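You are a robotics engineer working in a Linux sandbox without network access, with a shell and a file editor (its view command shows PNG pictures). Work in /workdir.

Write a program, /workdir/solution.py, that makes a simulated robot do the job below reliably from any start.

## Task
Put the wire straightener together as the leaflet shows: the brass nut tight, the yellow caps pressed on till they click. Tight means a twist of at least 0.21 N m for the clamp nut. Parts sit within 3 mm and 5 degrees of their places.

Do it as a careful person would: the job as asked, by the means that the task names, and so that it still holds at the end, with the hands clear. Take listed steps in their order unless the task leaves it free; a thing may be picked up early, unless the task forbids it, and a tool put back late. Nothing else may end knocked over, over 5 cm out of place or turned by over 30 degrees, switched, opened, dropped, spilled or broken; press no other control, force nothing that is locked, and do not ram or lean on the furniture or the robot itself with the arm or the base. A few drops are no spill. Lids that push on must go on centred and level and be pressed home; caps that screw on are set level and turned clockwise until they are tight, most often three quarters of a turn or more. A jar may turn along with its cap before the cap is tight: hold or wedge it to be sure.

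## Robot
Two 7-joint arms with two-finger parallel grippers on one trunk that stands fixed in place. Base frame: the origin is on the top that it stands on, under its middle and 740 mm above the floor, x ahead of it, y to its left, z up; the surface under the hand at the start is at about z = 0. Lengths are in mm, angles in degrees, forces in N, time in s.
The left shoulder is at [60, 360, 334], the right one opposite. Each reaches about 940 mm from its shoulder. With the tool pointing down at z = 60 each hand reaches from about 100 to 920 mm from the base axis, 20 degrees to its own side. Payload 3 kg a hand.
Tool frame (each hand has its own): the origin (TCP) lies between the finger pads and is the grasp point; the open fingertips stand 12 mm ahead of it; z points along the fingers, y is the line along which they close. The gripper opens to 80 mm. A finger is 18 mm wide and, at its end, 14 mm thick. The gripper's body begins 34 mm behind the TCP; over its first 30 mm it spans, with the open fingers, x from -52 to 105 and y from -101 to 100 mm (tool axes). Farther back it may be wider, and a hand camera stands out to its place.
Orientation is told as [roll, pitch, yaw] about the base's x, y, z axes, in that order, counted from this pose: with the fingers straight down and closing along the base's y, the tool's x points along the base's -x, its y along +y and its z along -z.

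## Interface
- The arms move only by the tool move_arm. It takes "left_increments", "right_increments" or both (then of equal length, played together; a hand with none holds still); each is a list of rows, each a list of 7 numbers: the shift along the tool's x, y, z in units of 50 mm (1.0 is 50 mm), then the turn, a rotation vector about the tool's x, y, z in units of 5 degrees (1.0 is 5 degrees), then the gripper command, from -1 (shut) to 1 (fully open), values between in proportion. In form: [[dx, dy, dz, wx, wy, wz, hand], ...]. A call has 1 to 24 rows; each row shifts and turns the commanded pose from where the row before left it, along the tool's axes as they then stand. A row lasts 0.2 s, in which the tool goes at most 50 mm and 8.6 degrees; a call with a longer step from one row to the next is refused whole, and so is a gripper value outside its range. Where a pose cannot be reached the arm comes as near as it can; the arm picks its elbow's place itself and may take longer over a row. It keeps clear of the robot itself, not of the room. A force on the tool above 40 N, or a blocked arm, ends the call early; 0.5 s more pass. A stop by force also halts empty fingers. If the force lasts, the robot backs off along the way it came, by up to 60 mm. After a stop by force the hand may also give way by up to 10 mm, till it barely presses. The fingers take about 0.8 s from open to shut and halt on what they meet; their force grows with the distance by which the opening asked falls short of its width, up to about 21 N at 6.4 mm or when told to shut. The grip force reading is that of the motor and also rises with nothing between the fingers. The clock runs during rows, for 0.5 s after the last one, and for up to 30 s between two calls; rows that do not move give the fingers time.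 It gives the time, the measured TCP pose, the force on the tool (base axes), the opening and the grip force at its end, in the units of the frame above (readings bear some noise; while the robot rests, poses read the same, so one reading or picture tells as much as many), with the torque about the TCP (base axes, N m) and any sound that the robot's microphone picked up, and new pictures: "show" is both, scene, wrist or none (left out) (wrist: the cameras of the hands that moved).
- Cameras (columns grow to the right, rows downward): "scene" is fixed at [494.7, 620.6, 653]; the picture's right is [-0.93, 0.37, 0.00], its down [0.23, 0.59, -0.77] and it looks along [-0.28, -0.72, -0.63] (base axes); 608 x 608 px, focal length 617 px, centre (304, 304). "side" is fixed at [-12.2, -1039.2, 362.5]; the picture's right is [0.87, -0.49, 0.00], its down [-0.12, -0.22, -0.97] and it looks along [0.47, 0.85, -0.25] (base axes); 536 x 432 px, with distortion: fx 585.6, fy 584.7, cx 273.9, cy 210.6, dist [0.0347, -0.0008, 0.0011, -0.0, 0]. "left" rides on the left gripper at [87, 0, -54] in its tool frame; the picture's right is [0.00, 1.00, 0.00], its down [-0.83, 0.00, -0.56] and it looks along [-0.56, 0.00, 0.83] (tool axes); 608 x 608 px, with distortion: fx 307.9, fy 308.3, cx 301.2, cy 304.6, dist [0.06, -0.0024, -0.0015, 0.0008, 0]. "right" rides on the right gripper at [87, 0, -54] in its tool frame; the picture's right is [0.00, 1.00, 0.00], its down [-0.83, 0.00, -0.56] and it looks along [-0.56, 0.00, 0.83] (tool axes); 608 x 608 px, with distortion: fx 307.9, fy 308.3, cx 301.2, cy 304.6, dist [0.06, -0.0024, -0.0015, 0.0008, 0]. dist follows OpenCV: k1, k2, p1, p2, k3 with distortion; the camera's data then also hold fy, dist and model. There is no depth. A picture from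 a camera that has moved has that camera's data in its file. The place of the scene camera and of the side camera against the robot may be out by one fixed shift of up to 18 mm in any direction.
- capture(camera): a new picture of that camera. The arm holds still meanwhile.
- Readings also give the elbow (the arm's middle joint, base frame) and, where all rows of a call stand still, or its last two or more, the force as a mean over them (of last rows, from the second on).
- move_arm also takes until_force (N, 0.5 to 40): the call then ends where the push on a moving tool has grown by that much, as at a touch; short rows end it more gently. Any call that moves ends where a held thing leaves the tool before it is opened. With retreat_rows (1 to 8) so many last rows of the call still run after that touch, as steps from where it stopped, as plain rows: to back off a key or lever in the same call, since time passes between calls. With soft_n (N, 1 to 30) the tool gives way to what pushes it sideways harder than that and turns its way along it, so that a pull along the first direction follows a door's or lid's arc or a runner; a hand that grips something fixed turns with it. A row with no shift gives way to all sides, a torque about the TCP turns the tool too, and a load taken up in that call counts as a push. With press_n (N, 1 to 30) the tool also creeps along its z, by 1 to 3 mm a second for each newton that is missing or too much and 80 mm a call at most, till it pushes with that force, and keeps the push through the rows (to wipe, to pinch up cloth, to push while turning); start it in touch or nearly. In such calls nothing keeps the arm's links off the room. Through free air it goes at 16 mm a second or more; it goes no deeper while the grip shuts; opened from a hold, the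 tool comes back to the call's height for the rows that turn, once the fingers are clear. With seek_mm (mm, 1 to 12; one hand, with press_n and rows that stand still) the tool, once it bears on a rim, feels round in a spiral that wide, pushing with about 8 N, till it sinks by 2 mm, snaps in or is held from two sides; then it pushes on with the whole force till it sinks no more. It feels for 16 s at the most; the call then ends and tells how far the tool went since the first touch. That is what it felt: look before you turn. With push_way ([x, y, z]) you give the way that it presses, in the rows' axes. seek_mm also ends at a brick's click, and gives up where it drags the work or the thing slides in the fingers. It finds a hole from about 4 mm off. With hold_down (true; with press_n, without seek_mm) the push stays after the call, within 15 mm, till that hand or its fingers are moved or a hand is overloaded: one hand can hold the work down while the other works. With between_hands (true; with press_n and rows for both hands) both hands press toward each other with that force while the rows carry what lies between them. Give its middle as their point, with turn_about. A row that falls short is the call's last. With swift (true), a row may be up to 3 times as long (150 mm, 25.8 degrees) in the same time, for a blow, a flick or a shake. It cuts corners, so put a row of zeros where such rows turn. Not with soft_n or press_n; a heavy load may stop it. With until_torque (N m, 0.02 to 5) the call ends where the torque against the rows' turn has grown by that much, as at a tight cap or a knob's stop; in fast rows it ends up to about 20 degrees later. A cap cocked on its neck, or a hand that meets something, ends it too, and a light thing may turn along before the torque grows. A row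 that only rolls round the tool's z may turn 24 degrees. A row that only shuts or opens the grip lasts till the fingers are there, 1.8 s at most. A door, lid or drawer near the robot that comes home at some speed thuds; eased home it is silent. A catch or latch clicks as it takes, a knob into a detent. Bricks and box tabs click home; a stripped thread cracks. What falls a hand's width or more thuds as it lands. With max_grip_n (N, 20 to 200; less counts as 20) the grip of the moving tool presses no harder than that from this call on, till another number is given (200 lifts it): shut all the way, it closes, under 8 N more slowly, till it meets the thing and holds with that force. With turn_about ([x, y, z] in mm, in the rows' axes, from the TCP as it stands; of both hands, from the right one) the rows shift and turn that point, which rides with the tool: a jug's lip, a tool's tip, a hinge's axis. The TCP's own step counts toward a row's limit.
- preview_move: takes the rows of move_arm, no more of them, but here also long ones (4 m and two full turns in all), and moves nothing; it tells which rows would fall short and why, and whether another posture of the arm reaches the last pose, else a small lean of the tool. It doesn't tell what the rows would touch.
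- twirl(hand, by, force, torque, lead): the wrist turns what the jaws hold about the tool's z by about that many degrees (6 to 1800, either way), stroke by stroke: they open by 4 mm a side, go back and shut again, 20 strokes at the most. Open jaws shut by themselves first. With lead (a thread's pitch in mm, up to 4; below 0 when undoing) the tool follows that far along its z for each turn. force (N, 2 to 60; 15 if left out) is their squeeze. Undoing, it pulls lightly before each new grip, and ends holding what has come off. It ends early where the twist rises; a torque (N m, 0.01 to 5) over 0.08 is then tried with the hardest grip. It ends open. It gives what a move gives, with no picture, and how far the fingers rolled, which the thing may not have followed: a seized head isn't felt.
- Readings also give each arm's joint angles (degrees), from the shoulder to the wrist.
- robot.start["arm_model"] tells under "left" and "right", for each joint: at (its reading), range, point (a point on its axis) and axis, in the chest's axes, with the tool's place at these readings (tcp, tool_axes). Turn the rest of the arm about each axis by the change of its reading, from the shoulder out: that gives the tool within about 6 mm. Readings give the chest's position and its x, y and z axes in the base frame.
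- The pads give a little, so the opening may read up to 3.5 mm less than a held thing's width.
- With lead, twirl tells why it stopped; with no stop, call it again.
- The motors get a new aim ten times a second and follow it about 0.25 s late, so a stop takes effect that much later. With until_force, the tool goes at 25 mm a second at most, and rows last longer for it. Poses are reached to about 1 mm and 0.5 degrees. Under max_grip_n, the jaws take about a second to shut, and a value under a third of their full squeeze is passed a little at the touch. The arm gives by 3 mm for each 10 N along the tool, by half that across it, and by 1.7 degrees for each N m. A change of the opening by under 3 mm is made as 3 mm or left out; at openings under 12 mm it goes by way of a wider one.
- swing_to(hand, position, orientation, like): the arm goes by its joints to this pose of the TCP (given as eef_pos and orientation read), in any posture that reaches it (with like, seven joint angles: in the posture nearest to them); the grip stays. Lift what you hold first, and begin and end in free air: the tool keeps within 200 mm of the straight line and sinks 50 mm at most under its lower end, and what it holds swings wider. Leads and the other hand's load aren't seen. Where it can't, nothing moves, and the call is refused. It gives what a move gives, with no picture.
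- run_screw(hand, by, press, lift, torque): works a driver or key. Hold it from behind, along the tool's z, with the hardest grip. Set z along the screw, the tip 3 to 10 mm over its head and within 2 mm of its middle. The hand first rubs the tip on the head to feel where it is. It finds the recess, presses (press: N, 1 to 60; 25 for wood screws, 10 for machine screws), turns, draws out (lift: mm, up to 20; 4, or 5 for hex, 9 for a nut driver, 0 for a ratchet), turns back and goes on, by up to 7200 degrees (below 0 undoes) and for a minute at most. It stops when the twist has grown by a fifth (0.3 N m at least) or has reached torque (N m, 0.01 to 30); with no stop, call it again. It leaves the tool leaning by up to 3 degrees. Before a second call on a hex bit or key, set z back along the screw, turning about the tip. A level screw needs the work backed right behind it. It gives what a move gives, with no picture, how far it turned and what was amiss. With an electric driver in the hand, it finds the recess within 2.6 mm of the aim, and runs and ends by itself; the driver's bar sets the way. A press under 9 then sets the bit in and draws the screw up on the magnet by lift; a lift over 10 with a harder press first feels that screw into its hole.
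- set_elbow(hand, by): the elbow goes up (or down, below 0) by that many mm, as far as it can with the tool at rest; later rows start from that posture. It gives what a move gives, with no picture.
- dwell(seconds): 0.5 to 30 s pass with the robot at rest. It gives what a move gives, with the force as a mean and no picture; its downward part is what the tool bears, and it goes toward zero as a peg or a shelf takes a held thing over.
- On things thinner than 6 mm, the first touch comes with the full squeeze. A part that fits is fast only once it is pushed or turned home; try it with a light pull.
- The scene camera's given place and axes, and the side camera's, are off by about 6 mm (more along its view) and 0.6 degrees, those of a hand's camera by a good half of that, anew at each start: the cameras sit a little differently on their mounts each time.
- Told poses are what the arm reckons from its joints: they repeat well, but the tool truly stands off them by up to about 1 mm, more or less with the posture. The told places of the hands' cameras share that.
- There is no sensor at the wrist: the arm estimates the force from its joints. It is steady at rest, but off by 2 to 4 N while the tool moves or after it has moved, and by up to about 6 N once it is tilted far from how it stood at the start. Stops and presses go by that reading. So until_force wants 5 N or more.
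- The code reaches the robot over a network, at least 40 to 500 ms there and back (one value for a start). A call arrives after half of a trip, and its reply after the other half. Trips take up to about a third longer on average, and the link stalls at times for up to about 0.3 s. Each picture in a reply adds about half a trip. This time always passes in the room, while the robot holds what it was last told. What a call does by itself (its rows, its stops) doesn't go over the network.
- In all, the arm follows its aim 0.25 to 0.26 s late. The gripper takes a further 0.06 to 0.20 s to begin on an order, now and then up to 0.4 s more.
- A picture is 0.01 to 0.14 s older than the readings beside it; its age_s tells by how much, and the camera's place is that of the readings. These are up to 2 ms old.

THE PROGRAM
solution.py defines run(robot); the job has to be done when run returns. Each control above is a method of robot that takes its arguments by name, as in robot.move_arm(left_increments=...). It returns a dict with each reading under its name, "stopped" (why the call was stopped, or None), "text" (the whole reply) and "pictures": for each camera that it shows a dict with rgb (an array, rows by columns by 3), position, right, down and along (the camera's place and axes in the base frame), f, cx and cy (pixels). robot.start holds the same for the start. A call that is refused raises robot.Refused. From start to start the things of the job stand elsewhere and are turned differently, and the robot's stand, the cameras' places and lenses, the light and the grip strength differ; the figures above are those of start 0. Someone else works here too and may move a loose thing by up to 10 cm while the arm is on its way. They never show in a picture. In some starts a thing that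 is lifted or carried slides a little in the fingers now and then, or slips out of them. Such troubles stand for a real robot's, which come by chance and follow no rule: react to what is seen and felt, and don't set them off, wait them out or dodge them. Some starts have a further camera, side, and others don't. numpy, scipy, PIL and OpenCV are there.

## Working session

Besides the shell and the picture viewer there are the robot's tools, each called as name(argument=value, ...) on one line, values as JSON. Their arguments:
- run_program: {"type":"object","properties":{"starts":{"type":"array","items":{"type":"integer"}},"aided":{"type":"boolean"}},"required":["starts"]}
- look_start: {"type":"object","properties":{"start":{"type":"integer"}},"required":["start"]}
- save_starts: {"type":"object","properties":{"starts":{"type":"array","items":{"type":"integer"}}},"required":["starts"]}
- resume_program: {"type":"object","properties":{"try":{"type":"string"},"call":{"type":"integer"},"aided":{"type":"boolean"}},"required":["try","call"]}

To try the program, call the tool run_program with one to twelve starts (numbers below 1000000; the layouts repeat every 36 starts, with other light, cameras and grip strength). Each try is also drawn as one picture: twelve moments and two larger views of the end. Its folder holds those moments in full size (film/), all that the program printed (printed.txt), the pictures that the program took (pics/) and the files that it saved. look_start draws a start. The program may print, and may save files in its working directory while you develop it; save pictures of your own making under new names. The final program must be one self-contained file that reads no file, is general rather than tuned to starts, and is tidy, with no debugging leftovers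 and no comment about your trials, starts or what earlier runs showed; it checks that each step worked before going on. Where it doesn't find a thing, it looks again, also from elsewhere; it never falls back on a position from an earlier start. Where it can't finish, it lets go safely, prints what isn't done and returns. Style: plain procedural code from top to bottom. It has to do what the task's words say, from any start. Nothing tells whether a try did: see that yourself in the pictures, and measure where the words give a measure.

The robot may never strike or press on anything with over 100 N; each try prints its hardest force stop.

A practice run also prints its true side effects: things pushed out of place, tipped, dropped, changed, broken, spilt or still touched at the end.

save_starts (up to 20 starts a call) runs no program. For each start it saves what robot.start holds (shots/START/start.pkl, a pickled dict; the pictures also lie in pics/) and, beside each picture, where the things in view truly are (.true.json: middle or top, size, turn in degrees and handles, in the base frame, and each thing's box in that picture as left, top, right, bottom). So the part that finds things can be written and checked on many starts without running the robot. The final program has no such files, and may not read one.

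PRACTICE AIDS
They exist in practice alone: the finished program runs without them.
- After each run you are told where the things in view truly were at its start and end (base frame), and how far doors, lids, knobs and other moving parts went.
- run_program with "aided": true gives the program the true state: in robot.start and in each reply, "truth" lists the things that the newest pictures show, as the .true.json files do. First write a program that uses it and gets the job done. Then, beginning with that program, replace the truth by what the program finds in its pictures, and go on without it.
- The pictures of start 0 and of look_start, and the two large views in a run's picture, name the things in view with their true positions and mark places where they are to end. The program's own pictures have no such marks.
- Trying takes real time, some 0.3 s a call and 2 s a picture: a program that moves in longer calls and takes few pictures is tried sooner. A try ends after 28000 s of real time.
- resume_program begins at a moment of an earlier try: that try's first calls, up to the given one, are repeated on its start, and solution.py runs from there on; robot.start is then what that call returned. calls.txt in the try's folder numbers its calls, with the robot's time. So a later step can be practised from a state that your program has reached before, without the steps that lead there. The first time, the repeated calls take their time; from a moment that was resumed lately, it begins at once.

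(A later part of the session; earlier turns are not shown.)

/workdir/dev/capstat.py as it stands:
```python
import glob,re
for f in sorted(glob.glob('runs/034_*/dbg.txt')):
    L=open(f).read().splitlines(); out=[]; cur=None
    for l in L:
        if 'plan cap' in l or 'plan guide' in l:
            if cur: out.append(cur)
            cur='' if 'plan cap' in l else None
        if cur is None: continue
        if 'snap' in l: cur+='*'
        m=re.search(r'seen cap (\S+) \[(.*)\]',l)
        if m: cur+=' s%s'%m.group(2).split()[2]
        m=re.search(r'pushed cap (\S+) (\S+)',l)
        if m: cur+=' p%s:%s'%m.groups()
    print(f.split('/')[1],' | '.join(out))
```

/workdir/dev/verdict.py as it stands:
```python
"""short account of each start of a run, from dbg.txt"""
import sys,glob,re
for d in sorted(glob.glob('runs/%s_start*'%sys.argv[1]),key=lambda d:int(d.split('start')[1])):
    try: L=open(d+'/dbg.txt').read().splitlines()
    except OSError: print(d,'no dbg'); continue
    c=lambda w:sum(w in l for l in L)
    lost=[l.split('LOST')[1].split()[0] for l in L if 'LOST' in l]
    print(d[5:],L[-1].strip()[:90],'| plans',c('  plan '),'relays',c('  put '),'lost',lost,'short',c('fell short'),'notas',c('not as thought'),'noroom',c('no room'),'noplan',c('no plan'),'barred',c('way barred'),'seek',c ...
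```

run_program(starts=[51,52,53,54,55,56,57,58,59,60,61,62])

```text
start 51: the program ran to its end; ended at 882 s after 471 calls; force stops 0; side effects: none; picture: runs/034_start51/film.png
truly, at the start (base frame, mm): roller slide middle [390.0, -264.0, 19.0], turned 100.0 degrees; grooved roller middle [407.0, 47.0, 8.0], turned -153.0 degrees; grooved roller middle [183.0, 16.0, 8.0], turned -166.0 degrees; grooved roller middle [445.0, 135.0, 8.0], turned 14.0 degrees; grooved roller middle [212.0, 203.0, 8.0], turned -104.0 degrees; grooved roller middle [431.0, 356.0, 8.0], turned 35.0 degrees; wire guide middle [356.0, 244.0, 17.0], turned 158.0 degrees; wire guide middle [173.0, 271.0, 17.0], turned 6.0 degrees; clamp nut middle [116.0, -162.0, 18.0], turned 83.0 degrees; stud cap middle [113.0, 34.0, 8.0], turned 52.0 degrees; stud cap middle [425.0, -159.0, 8.0], turned -20.0 degrees; stud cap middle [472.0, 45.0, 8.0], turned 102.0 degrees; stud cap middle [366.0, -171.0, 8.0], turned -140.0 degrees; stud cap middle [216.0, -257.0, 8.0], turned -53.0 degrees; leaflet middle [614.0, 52.0, 133.0], turned -92.0 degrees
truly, at the end (base frame, mm): roller slide middle [344.0, 50.0, 35.0], turned -90.0 degrees; grooved roller middle [291.0, 50.0, 36.0], turned -168.0 degrees; grooved roller middle [327.0, 18.0, 36.0], turned 149.0 degrees; grooved roller middle [291.0, -14.0, 36.0], turned -91.0 degrees; grooved roller middle [291.0, 114.0, 36.0], turned -104.0 degrees; grooved roller middle [327.0, 82.0, 36.0], turned 34.0 degrees; wire guide middle [309.0, -68.0, 33.0], turned 90.0 degrees; wire guide middle [309.0, 168.0, 33.0], turned 90.0 degrees; clamp nut middle [360.0, 50.0, 46.0], turned 89.0 degrees; stud cap middle [327.0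, 82.0, 52.0], turned 22.0 degrees; stud cap middle [291.0, 50.0, 52.0], turned -20.0 degrees; stud cap middle [291.0, 114.0, 52.0], turned 146.0 degrees; stud cap middle [291.0, -14.0, 52.0], turned -140.0 degrees; stud cap middle [327.0, 18.0, 52.0], turned -23.0 degrees
 471   882 The wire straightener is assembled. real 942 s, cpu 87 s

start 52: the program ran to its end; ended at 1011 s after 538 calls; force stops 0; side effects: none; picture: runs/034_start52/film.png
truly, at the start (base frame, mm): roller slide middle [293.0, -520.0, 19.0], turned 82.0 degrees; grooved roller middle [474.0, -29.0, 8.0], turned 10.0 degrees; grooved roller middle [212.0, 47.0, 8.0], turned 78.0 degrees; grooved roller middle [388.0, 412.0, 8.0], turned 1.0 degrees; grooved roller middle [268.0, 333.0, 8.0], turned -114.0 degrees; grooved roller middle [206.0, 129.0, 8.0], turned 166.0 degrees; wire guide middle [533.0, 324.0, 17.0], turned 50.0 degrees; wire guide middle [379.0, 109.0, 17.0], turned -93.0 degrees; clamp nut middle [469.0, -495.0, 18.0], turned -114.0 degrees; stud cap middle [448.0, 39.0, 8.0], turned 121.0 degrees; stud cap middle [216.0, -139.0, 8.0], turned 24.0 degrees; stud cap middle [425.0, -205.0, 8.0], turned 99.0 degrees; stud cap middle [417.0, -325.0, 8.0], turned 86.0 degrees; stud cap middle [196.0, -336.0, 8.0], turned -19.0 degrees; leaflet middle [618.0, -33.0, 133.0], turned -90.0 degrees
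truly, at the end (base frame, mm): roller slide middle [344.0, -50.0, 35.0], turned -90.0 degrees; grooved roller middle [291.0, -114.0, 36.0], turned -95.0 degrees; grooved roller middle [291.0, 14.0, 36.0], turned -177.0 degrees; grooved roller middle [327.0, -82.0, 36.0], turned -14.0 degrees; grooved roller middle [327.0, -18.0, 36.0], turned -159.0 degrees; grooved roller middle [291.0, -50.0, 36.0], turned -117.0 degrees; wire guide middle [309.0, -168.0, 33.0], turned -90.0 degrees; wire guide middle [309.0, 68.0, 33.0], turned -90.0 degrees; clamp nut middle [360.0, -50.0, 46.0], turned -33.0 degrees; stud cap middle [291.0, 14.0, 52.0], turned 76.0 degrees; stud cap middle [327.0, -82.0, 52.0], turned -23.0 degrees; stud cap middle [291.0, -50.0, 52.0], turned 174.0 degrees; stud cap middle [291.0, -114.0, 52.0], turned 87.0 degrees; stud cap middle [327.0, -18.0, 52.0], turned 101.0 degrees
 538  1011 The wire straightener is assembled. real 1040 s, cpu 99 s

start 53: the program ran to its end; ended at 2071 s after 1005 calls; force stops 3, the hardest at 41 N; side effects: none; picture: runs/034_start53/film.png
truly, at the start (base frame, mm): roller slide middle [434.0, -66.0, 19.0], turned -83.0 degrees; grooved roller middle [190.0, 17.0, 8.0], turned 158.0 degrees; grooved roller middle [442.0, 93.0, 8.0], turned -128.0 degrees; grooved roller middle [247.0, 254.0, 8.0], turned 99.0 degrees; grooved roller middle [382.0, 259.0, 8.0], turned 82.0 degrees; grooved roller middle [526.0, 411.0, 8.0], turned -80.0 degrees; wire guide middle [381.0, 372.0, 17.0], turned -36.0 degrees; wire guide middle [469.0, 310.0, 17.0], turned -35.0 degrees; clamp nut middle [114.0, -248.0, 18.0], turned -13.0 degrees; stud cap middle [285.0, -428.0, 8.0], turned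 -37.0 degrees; stud cap middle [246.0, -64.0, 8.0], turned -7.0 degrees; stud cap middle [212.0, -179.0, 8.0], turned 156.0 degrees; stud cap middle [326.0, -183.0, 8.0], turned -100.0 degrees; stud cap middle [450.0, -161.0, 8.0], turned 115.0 degrees; leaflet middle [642.0, 2.0, 133.0], turned -89.0 degrees
truly, at the end (base frame, mm): roller slide middle [344.0, 50.0, 35.0], turned -90.0 degrees; grooved roller middle [327.0, 19.0, 36.0], turned 113.0 degrees; grooved roller middle [291.0, -14.0, 36.0], turned 142.0 degrees; grooved roller middle [327.0, 82.0, 36.0], turned 9.0 degrees; grooved roller middle [291.0, 50.0, 36.0], turned 6.0 degrees; grooved roller middle [291.0, 114.0, 36.0], turned 132.0 degrees; wire guide middle [309.0, 168.0, 33.0], turned -90.0 degrees; wire guide middle [309.0, -68.0, 33.0], turned -90.0 degrees; clamp nut middle [360.0, 50.0, 46.0], turned -114.0 degrees; stud cap middle [327.0, 82.0, 52.0], turned 54.0 degrees; stud cap middle [327.0, 18.0, 52.0], turned -97.0 degrees; stud cap middle [291.0, 50.0, 52.0], turned 171.0 degrees; stud cap middle [291.0, 114.0, 52.0], turned -80.0 degrees; stud cap middle [291.0, -14.0, 52.0], turned 145.0 degrees
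1005  2070 The wire straightener is assembled. real 1844 s, cpu 293 s

start 54: the program ran to its end; ended at 1095 s after 445 calls; force stops 0; side effects: none; picture: runs/034_start54/film.png
truly, at the start (base frame, mm): roller slide middle [327.0, -509.0, 19.0], turned 19.0 degrees; grooved roller middle [559.0, 170.0, 8.0], turned -105.0 degrees; grooved roller middle [129.0, 216.0, 8.0], turned -177.0 degrees; grooved roller middle [192.0, 143.0, 8.0], turned -125.0 degrees; grooved roller middle [236.0, 248.0, 8.0], turned 42.0 degrees; grooved roller middle [423.0, -174.0, 8.0], turned -130.0 degrees; wire guide middle [417.0, 152.0, 17.0], turned 67.0 degrees; wire guide middle [519.0, 258.0, 17.0], turned -179.0 degrees; clamp nut middle [323.0, -292.0, 18.0], turned 40.0 degrees; stud cap middle [214.0, -266.0, 8.0], turned -50.0 degrees; stud cap middle [455.0, -14.0, 8.0], turned 61.0 degrees; stud cap middle [235.0, -374.0, 8.0], turned -85.0 degrees; stud cap middle [450.0, -254.0, 8.0], turned 145.0 degrees; stud cap middle [242.0, -199.0, 8.0], turned 119.0 degrees; leaflet middle [617.0, -130.0, 133.0], turned -92.0 degrees; leaflet middle [921.0, -100.0, 133.0], turned 90.0 degrees
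truly, at the end (base frame, mm): roller slide middle [344.0, -100.0, 35.0], turned -90.0 degrees; grooved roller middle [291.0, -164.0, 36.0], turned 165.0 degrees; grooved roller middle [326.0, -68.0, 36.0], turned 63.0 degrees; grooved roller middle [291.0, -36.0, 36.0], turned -80.0 degrees; grooved roller middle [327.0, -132.0, 36.0], turned -48.0 degrees; grooved roller middle [291.0, -100.0, 36.0], turned -130.0 degrees; wire guide middle [309.0, 18.0, 33.0], turned 90.0 degrees; wire guide middle [309.0, -218.0, 33.0], turned 90.0 degrees; clamp nut middle [360.0, -100.0, 46.0], turned 29.0 degrees; stud cap middle [327.0, -132.0, 52.0], turned -19.0 degrees; stud cap middle [291.0, -164.0, 52.0], turned 32.0 degrees; stud cap middle [327.0, -68.0, 52.0], turned 21.0 degrees; stud cap middle [291.0, -100.0, 52.0], turned 114.0 degrees; stud cap middle [291.0, -36.0, 52.0], turned 59.0 degrees
 444  1095 The wire straightener is assembled. real 1135 s, cpu 95 s

start 55: the program ran to its end; ended at 981 s after 564 calls; force stops 3, the hardest at 42 N; side effects: none; picture: runs/034_start55/film.png
truly, at the start (base frame, mm): roller slide middle [347.0, -139.0, 19.0], turned -1.0 degrees; grooved roller middle [332.0, 388.0, 8.0], turned 9.0 degrees; grooved roller middle [234.0, 476.0, 8.0], turned -150.0 degrees; grooved roller middle [335.0, 452.0, 8.0], turned -99.0 degrees; grooved roller middle [479.0, 18.0, 8.0], turned 132.0 degrees; grooved roller middle [231.0, 21.0, 8.0], turned 63.0 degrees; wire guide middle [116.0, 107.0, 17.0], turned 177.0 degrees; wire guide middle [400.0, 232.0, 17.0], turned -127.0 degrees; clamp nut middle [505.0, -397.0, 18.0], turned -161.0 degrees; stud cap middle [440.0, -200.0, 8.0], turned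 -55.0 degrees; stud cap middle [151.0, -171.0, 8.0], turned -142.0 degrees; stud cap middle [433.0, -256.0, 8.0], turned -107.0 degrees; stud cap middle [297.0, -355.0, 8.0], turned -90.0 degrees; stud cap middle [238.0, -217.0, 8.0], turned -32.0 degrees; leaflet middle [627.0, -1.0, 133.0], turned -91.0 degrees
truly, at the end (base frame, mm): roller slide middle [344.0, 50.0, 35.0], turned -90.0 degrees; grooved roller middle [291.0, 114.0, 36.0], turned 55.0 degrees; grooved roller middle [327.0, 82.0, 36.0], turned 136.0 degrees; grooved roller middle [327.0, 18.0, 36.0], turned -114.0 degrees; grooved roller middle [291.0, -14.0, 36.0], turned 177.0 degrees; grooved roller middle [291.0, 50.0, 36.0], turned 48.0 degrees; wire guide middle [309.0, 168.0, 33.0], turned 90.0 degrees; wire guide middle [309.0, -68.0, 33.0], turned 90.0 degrees; clamp nut middle [360.0, 50.0, 46.0], turned -94.0 degrees; stud cap middle [291.0, 114.0, 52.0], turned -90.0 degrees; stud cap middle [327.0, 82.0, 52.0], turned -112.0 degrees; stud cap middle [291.0, -14.0, 52.0], turned -107.0 degrees; stud cap middle [291.0, 50.0, 52.0], turned -74.0 degrees; stud cap middle [327.0, 18.0, 52.0], turned -31.0 degrees
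 560   981 The wire straightener is assembled. real 983 s, cpu 91 s

start 56: the program ran to its end; ended at 1023 s after 607 calls; force stops 3, the hardest at 41 N; side effects: none; picture: runs/034_start56/film.png
truly, at the start (base frame, mm): roller slide middle [116.0, -169.0, 19.0], turned 177.0 degrees; grooved roller middle [212.0, 109.0, 8.0], turned -90.0 degrees; grooved roller middle [210.0, 245.0, 8.0], turned -65.0 degrees; grooved roller middle [344.0, 310.0, 8.0], turned 155.0 degrees; grooved roller middle [440.0, 368.0, 8.0], turned -90.0 degrees; grooved roller middle [439.0, 95.0, 8.0], turned 109.0 degrees; wire guide middle [359.0, 167.0, 17.0], turned -153.0 degrees; wire guide middle [477.0, 309.0, 17.0], turned 66.0 degrees; clamp nut middle [422.0, -334.0, 18.0], turned -31.0 degrees; stud cap middle [206.0, -86.0, 8.0], turned -148.0 degrees; stud cap middle [413.0, -392.0, 8.0], turned -81.0 degrees; stud cap middle [304.0, -441.0, 8.0], turned 24.0 degrees; stud cap middle [364.0, -253.0, 8.0], turned -139.0 degrees; stud cap middle [398.0, -124.0, 8.0], turned 128.0 degrees; leaflet middle [631.0, -67.0, 133.0], turned -91.0 degrees
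truly, at the end (base frame, mm): roller slide middle [344.0, -50.0, 35.0], turned -90.0 degrees; grooved roller middle [327.0, -81.0, 36.0], turned 150.0 degrees; grooved roller middle [327.0, -17.0, 36.0], turned -170.0 degrees; grooved roller middle [291.0, 14.0, 36.0], turned -145.0 degrees; grooved roller middle [291.0, -50.0, 36.0], turned -105.0 degrees; grooved roller middle [291.0, -114.0, 36.0], turned 19.0 degrees; wire guide middle [309.0, 68.0, 33.0], turned -89.0 degrees; wire guide middle [309.0, -168.0, 33.0], turned 90.0 degrees; clamp nut middle [360.0, -50.0, 46.0], turned -55.0 degrees; stud cap middle [291.0, -50.0, 52.0], turned 3.0 degrees; stud cap middle [291.0, 14.0, 52.0], turned -21.0 degrees; stud cap middle [327.0, -82.0, 52.0], turned 34.0 degrees; stud cap middle [291.0, -114.0, 52.0], turned -138.0 degrees; stud cap middle [327.0, -18.0, 52.0], turned -142.0 degrees
 607  1023 The wire straightener is assembled. real 1052 s, cpu 108 s

start 57: the program ran to its end; ended at 905 s after 443 calls; force stops 0; side effects: none; picture: runs/034_start57/film.png
truly, at the start (base frame, mm): roller slide middle [452.0, -309.0, 19.0], turned -172.0 degrees; grooved roller middle [459.0, 323.0, 8.0], turned -86.0 degrees; grooved roller middle [255.0, 402.0, 8.0], turned 68.0 degrees; grooved roller middle [462.0, 242.0, 8.0], turned -180.0 degrees; grooved roller middle [422.0, 78.0, 8.0], turned 85.0 degrees; grooved roller middle [264.0, 580.0, 8.0], turned -13.0 degrees; wire guide middle [197.0, 187.0, 17.0], turned 49.0 degrees; wire guide middle [410.0, 546.0, 17.0], turned 47.0 degrees; clamp nut middle [481.0, 29.0, 18.0], turned 16.0 degrees; stud cap middle [294.0, -144.0, 8.0], turned 69.0 degrees; stud cap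 middle [377.0, -187.0, 8.0], turned -14.0 degrees; stud cap middle [478.0, 111.0, 8.0], turned 56.0 degrees; stud cap middle [427.0, 185.0, 8.0], turned -58.0 degrees; stud cap middle [215.0, 133.0, 8.0], turned -31.0 degrees; leaflet middle [630.0, 85.0, 133.0], turned -87.0 degrees
truly, at the end (base frame, mm): roller slide middle [344.0, 150.0, 35.0], turned -90.0 degrees; grooved roller middle [291.0, 150.0, 36.0], turned -101.0 degrees; grooved roller middle [328.0, 118.0, 36.0], turned 7.0 degrees; grooved roller middle [291.0, 86.0, 36.0], turned -150.0 degrees; grooved roller middle [291.0, 214.0, 36.0], turned -155.0 degrees; grooved roller middle [327.0, 182.0, 36.0], turned -148.0 degrees; wire guide middle [309.0, 268.0, 33.0], turned -90.0 degrees; wire guide middle [309.0, 32.0, 33.0], turned -90.0 degrees; clamp nut middle [360.0, 150.0, 46.0], turned 49.0 degrees; stud cap middle [327.0, 182.0, 52.0], turned 99.0 degrees; stud cap middle [327.0, 118.0, 52.0], turned 16.0 degrees; stud cap middle [291.0, 86.0, 52.0], turned 86.0 degrees; stud cap middle [291.0, 150.0, 52.0], turned 1.0 degrees; stud cap middle [291.0, 214.0, 52.0], turned 61.0 degrees
 442   905 The wire straightener is assembled. real 930 s, cpu 83 s

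start 58: the program ran to its end; ended at 1247 s after 693 calls; force stops 0; side effects: none; picture: runs/034_start58/film.png
truly, at the start (base frame, mm): roller slide middle [393.0, -278.0, 19.0], turned -172.0 degrees; grooved roller middle [207.0, 336.0, 8.0], turned -38.0 degrees; grooved roller middle [313.0, 232.0, 8.0], turned -1.0 degrees; grooved roller middle [393.0, 252.0, 8.0], turned 170.0 degrees; grooved roller middle [369.0, 82.0, 8.0], turned -173.0 degrees; grooved roller middle [250.0, 430.0, 8.0], turned 9.0 degrees; wire guide middle [424.0, 80.0, 17.0], turned 79.0 degrees; wire guide middle [59.0, 74.0, 17.0], turned -72.0 degrees; clamp nut middle [259.0, -209.0, 18.0], turned 130.0 degrees; stud cap middle [183.0, -249.0, 8.0], turned -128.0 degrees; stud cap middle [380.0, -44.0, 8.0], turned -131.0 degrees; stud cap middle [310.0, -363.0, 8.0], turned -60.0 degrees; stud cap middle [393.0, -208.0, 8.0], turned 32.0 degrees; stud cap middle [390.0, -353.0, 8.0], turned 153.0 degrees; leaflet middle [580.0, -36.0, 133.0], turned -93.0 degrees; leaflet middle [871.0, 0.0, 133.0], turned 90.0 degrees
truly, at the end (base frame, mm): roller slide middle [294.0, 0.0, 35.0], turned -90.0 degrees; grooved roller middle [277.0, 32.0, 36.0], turned -29.0 degrees; grooved roller middle [241.0, 64.0, 36.0], turned 59.0 degrees; grooved roller middle [241.0, 0.0, 36.0], turned 130.0 degrees; grooved roller middle [241.0, -64.0, 36.0], turned 67.0 degrees; grooved roller middle [277.0, -32.0, 36.0], turned -46.0 degrees; wire guide middle [259.0, -118.0, 33.0], turned 90.0 degrees; wire guide middle [259.0, 118.0, 33.0], turned 90.0 degrees; clamp nut middle [310.0, 0.0, 46.0], turned 122.0 degrees; stud cap middle [277.0, 32.0, 52.0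], turned -83.0 degrees; stud cap middle [241.0, 64.0, 52.0], turned -86.0 degrees; stud cap middle [241.0, -64.0, 52.0], turned -46.0 degrees; stud cap middle [277.0, -32.0, 52.0], turned 11.0 degrees; stud cap middle [241.0, 0.0, 52.0], turned 153.0 degrees
 689  1247 The wire straightener is assembled. real 1221 s, cpu 138 s

start 59: the program ran to its end; ended at 986 s after 444 calls; force stops 1, the hardest at 40 N; side effects: none; picture: runs/034_start59/film.png
truly, at the start (base frame, mm): roller slide middle [469.0, -452.0, 19.0], turned 150.0 degrees; grooved roller middle [123.0, 98.0, 8.0], turned -19.0 degrees; grooved roller middle [454.0, 372.0, 8.0], turned -10.0 degrees; grooved roller middle [607.0, 164.0, 8.0], turned -70.0 degrees; grooved roller middle [260.0, 168.0, 8.0], turned 81.0 degrees; grooved roller middle [239.0, 29.0, 8.0], turned -106.0 degrees; wire guide middle [523.0, 267.0, 17.0], turned -131.0 degrees; wire guide middle [452.0, 122.0, 17.0], turned -164.0 degrees; clamp nut middle [321.0, -296.0, 18.0], turned -171.0 degrees; stud cap middle [422.0, -295.0, 8.0], turned 179.0 degrees; stud cap middle [172.0, -165.0, 8.0], turned -51.0 degrees; stud cap middle [375.0, -327.0, 8.0], turned 170.0 degrees; stud cap middle [440.0, -228.0, 8.0], turned -22.0 degrees; stud cap middle [248.0, -47.0, 8.0], turned 37.0 degrees; leaflet middle [618.0, -98.0, 133.0], turned -92.0 degrees
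truly, at the end (base frame, mm): roller slide middle [344.0, -50.0, 35.0], turned -90.0 degrees; grooved roller middle [327.0, -81.0, 36.0], turned -110.0 degrees; grooved roller middle [291.0, -114.0, 36.0], turned -130.0 degrees; grooved roller middle [327.0, -18.0, 36.0], turned 17.0 degrees; grooved roller middle [291.0, 14.0, 36.0], turned 127.0 degrees; grooved roller middle [291.0, -50.0, 36.0], turned -121.0 degrees; wire guide middle [309.0, 68.0, 33.0], turned -90.0 degrees; wire guide middle [309.0, -168.0, 33.0], turned 90.0 degrees; clamp nut middle [360.0, -50.0, 46.0], turned 176.0 degrees; stud cap middle [327.0, -82.0, 52.0], turned 149.0 degrees; stud cap middle [291.0, -50.0, 52.0], turned -35.0 degrees; stud cap middle [291.0, 14.0, 52.0], turned -160.0 degrees; stud cap middle [291.0, -114.0, 52.0], turned -37.0 degrees; stud cap middle [327.0, -18.0, 52.0], turned -25.0 degrees
 444   986 The wire straightener is assembled. real 1018 s, cpu 89 s

start 60: the program ran to its end; ended at 1082 s after 658 calls; force stops 4, the hardest at 43 N; side effects: none; picture: runs/034_start60/film.png
truly, at the start (base frame, mm): roller slide middle [475.0, -381.0, 19.0], turned -118.0 degrees; grooved roller middle [199.0, -33.0, 8.0], turned -11.0 degrees; grooved roller middle [554.0, 234.0, 8.0], turned -104.0 degrees; grooved roller middle [421.0, 155.0, 8.0], turned -157.0 degrees; grooved roller middle [401.0, 298.0, 8.0], turned 144.0 degrees; grooved roller middle [287.0, 207.0, 8.0], turned 131.0 degrees; wire guide middle [243.0, 345.0, 17.0], turned -148.0 degrees; wire guide middle [444.0, -122.0, 17.0], turned 43.0 degrees; clamp nut middle [263.0, -444.0, 18.0], turned 39.0 degrees; stud cap middle [355.0, -402.0, 8.0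], turned 94.0 degrees; stud cap middle [391.0, -320.0, 8.0], turned 93.0 degrees; stud cap middle [215.0, -237.0, 8.0], turned 66.0 degrees; stud cap middle [474.0, -60.0, 8.0], turned 137.0 degrees; stud cap middle [368.0, -252.0, 8.0], turned 129.0 degrees; leaflet middle [630.0, -38.0, 133.0], turned -88.0 degrees; leaflet middle [921.0, -50.0, 133.0], turned 90.0 degrees
truly, at the end (base frame, mm): roller slide middle [344.0, -50.0, 35.0], turned -90.0 degrees; grooved roller middle [291.0, -50.0, 36.0], turned 5.0 degrees; grooved roller middle [327.0, -18.0, 36.0], turned -43.0 degrees; grooved roller middle [291.0, -114.0, 36.0], turned 114.0 degrees; grooved roller middle [291.0, 14.0, 36.0], turned -157.0 degrees; grooved roller middle [327.0, -82.0, 36.0], turned 57.0 degrees; wire guide middle [309.0, 68.0, 33.0], turned -89.0 degrees; wire guide middle [309.0, -168.0, 33.0], turned 90.0 degrees; clamp nut middle [360.0, -50.0, 46.0], turned 90.0 degrees; stud cap middle [327.0, -18.0, 52.0], turned -161.0 degrees; stud cap middle [291.0, -50.0, 53.0], turned 91.0 degrees; stud cap middle [327.0, -82.0, 52.0], turned 81.0 degrees; stud cap middle [291.0, 14.0, 52.0], turned 109.0 degrees; stud cap middle [291.0, -114.0, 52.0], turned 130.0 degrees
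 658  1082 The wire straightener is assembled. real 1120 s, cpu 129 s

start 61: the program ran to its end; ended at 845 s after 432 calls; force stops 0; side effects: none; picture: runs/034_start61/film.png
truly, at the start (base frame, mm): roller slide middle [449.0, -298.0, 19.0], turned -73.0 degrees; grooved roller middle [223.0, -88.0, 8.0], turned 55.0 degrees; grooved roller middle [346.0, 163.0, 8.0], turned 179.0 degrees; grooved roller middle [141.0, -26.0, 8.0], turned -37.0 degrees; grooved roller middle [483.0, 39.0, 8.0], turned -54.0 degrees; grooved roller middle [258.0, 194.0, 8.0], turned 63.0 degrees; wire guide middle [217.0, 68.0, 17.0], turned 32.0 degrees; wire guide middle [294.0, 351.0, 17.0], turned -140.0 degrees; clamp nut middle [208.0, -222.0, 18.0], turned -7.0 degrees; stud cap middle [422.0, 28.0, 8.0], turned -43.0 degrees; stud cap middle [279.0, -271.0, 8.0], turned 132.0 degrees; stud cap middle [157.0, -200.0, 8.0], turned -128.0 degrees; stud cap middle [295.0, -211.0, 8.0], turned -118.0 degrees; stud cap middle [430.0, -48.0, 8.0], turned -56.0 degrees; leaflet middle [631.0, 16.0, 133.0], turned -89.0 degrees; leaflet middle [921.0, -50.0, 133.0], turned 90.0 degrees
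truly, at the end (base frame, mm): roller slide middle [344.0, -50.0, 35.0], turned -90.0 degrees; grooved roller middle [291.0, -50.0, 36.0], turned 133.0 degrees; grooved roller middle [327.0, -82.0, 36.0], turned 118.0 degrees; grooved roller middle [291.0, 14.0, 36.0], turned -36.0 degrees; grooved roller middle [291.0, -114.0, 36.0], turned -159.0 degrees; grooved roller middle [327.0, -18.0, 36.0], turned -11.0 degrees; wire guide middle [309.0, -168.0, 33.0], turned 90.0 degrees; wire guide middle [309.0, 68.0, 33.0], turned -89.0 degrees; clamp nut middle [360.0, -50.0, 46.0], turned 57.0 degrees; stud cap middle [291.0, 14.0, 52.0], turned -102.0 degrees; stud cap middle [291.0, -114.0, 52.0], turned 149.0 degrees; stud cap middle [327.0, -82.0, 52.0], turned -126.0 degrees; stud cap middle [327.0, -18.0, 52.0], turned -118.0 degrees; stud cap middle [291.0, -50.0, 52.0], turned -86.0 degrees
 432   845 The wire straightener is assembled. real 892 s, cpu 87 s

start 62: the program ran to its end; ended at 880 s after 510 calls; force stops 0; side effects: none; picture: runs/034_start62/film.png
truly, at the start (base frame, mm): roller slide middle [288.0, -527.0, 19.0], turned -14.0 degrees; grooved roller middle [200.0, 14.0, 8.0], turned -11.0 degrees; grooved roller middle [299.0, 208.0, 8.0], turned -10.0 degrees; grooved roller middle [243.0, 267.0, 8.0], turned 3.0 degrees; grooved roller middle [118.0, 186.0, 8.0], turned 98.0 degrees; grooved roller middle [370.0, 228.0, 8.0], turned -84.0 degrees; wire guide middle [376.0, 117.0, 17.0], turned -125.0 degrees; wire guide middle [103.0, -50.0, 17.0], turned -79.0 degrees; clamp nut middle [190.0, -161.0, 18.0], turned -100.0 degrees; stud cap middle [356.0, -218.0, 8.0], turned 43.0 degrees; stud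 cap middle [463.0, 23.0, 8.0], turned 162.0 degrees; stud cap middle [295.0, -246.0, 8.0], turned 165.0 degrees; stud cap middle [444.0, -169.0, 8.0], turned -27.0 degrees; stud cap middle [335.0, -334.0, 8.0], turned -37.0 degrees; leaflet middle [643.0, -115.0, 133.0], turned -91.0 degrees; leaflet middle [921.0, -50.0, 133.0], turned 90.0 degrees
truly, at the end (base frame, mm): roller slide middle [344.0, -50.0, 35.0], turned -90.0 degrees; grooved roller middle [291.0, -114.0, 36.0], turned -71.0 degrees; grooved roller middle [291.0, 14.0, 36.0], turned 51.0 degrees; grooved roller middle [327.0, -83.0, 36.0], turned -101.0 degrees; grooved roller middle [327.0, -18.0, 36.0], turned 143.0 degrees; grooved roller middle [291.0, -50.0, 36.0], turned -129.0 degrees; wire guide middle [309.0, -168.0, 33.0], turned -90.0 degrees; wire guide middle [309.0, 68.0, 33.0], turned 91.0 degrees; clamp nut middle [360.0, -50.0, 46.0], turned -110.0 degrees; stud cap middle [291.0, 14.0, 52.0], turned 73.0 degrees; stud cap middle [291.0, -50.0, 52.0], turned 162.0 degrees; stud cap middle [327.0, -18.0, 52.0], turned -171.0 degrees; stud cap middle [291.0, -114.0, 52.0], turned -26.0 degrees; stud cap middle [327.0, -82.0, 52.0], turned -112.0 degrees
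 509   880 The wire straightener is assembled. real 958 s, cpu 110 s
```

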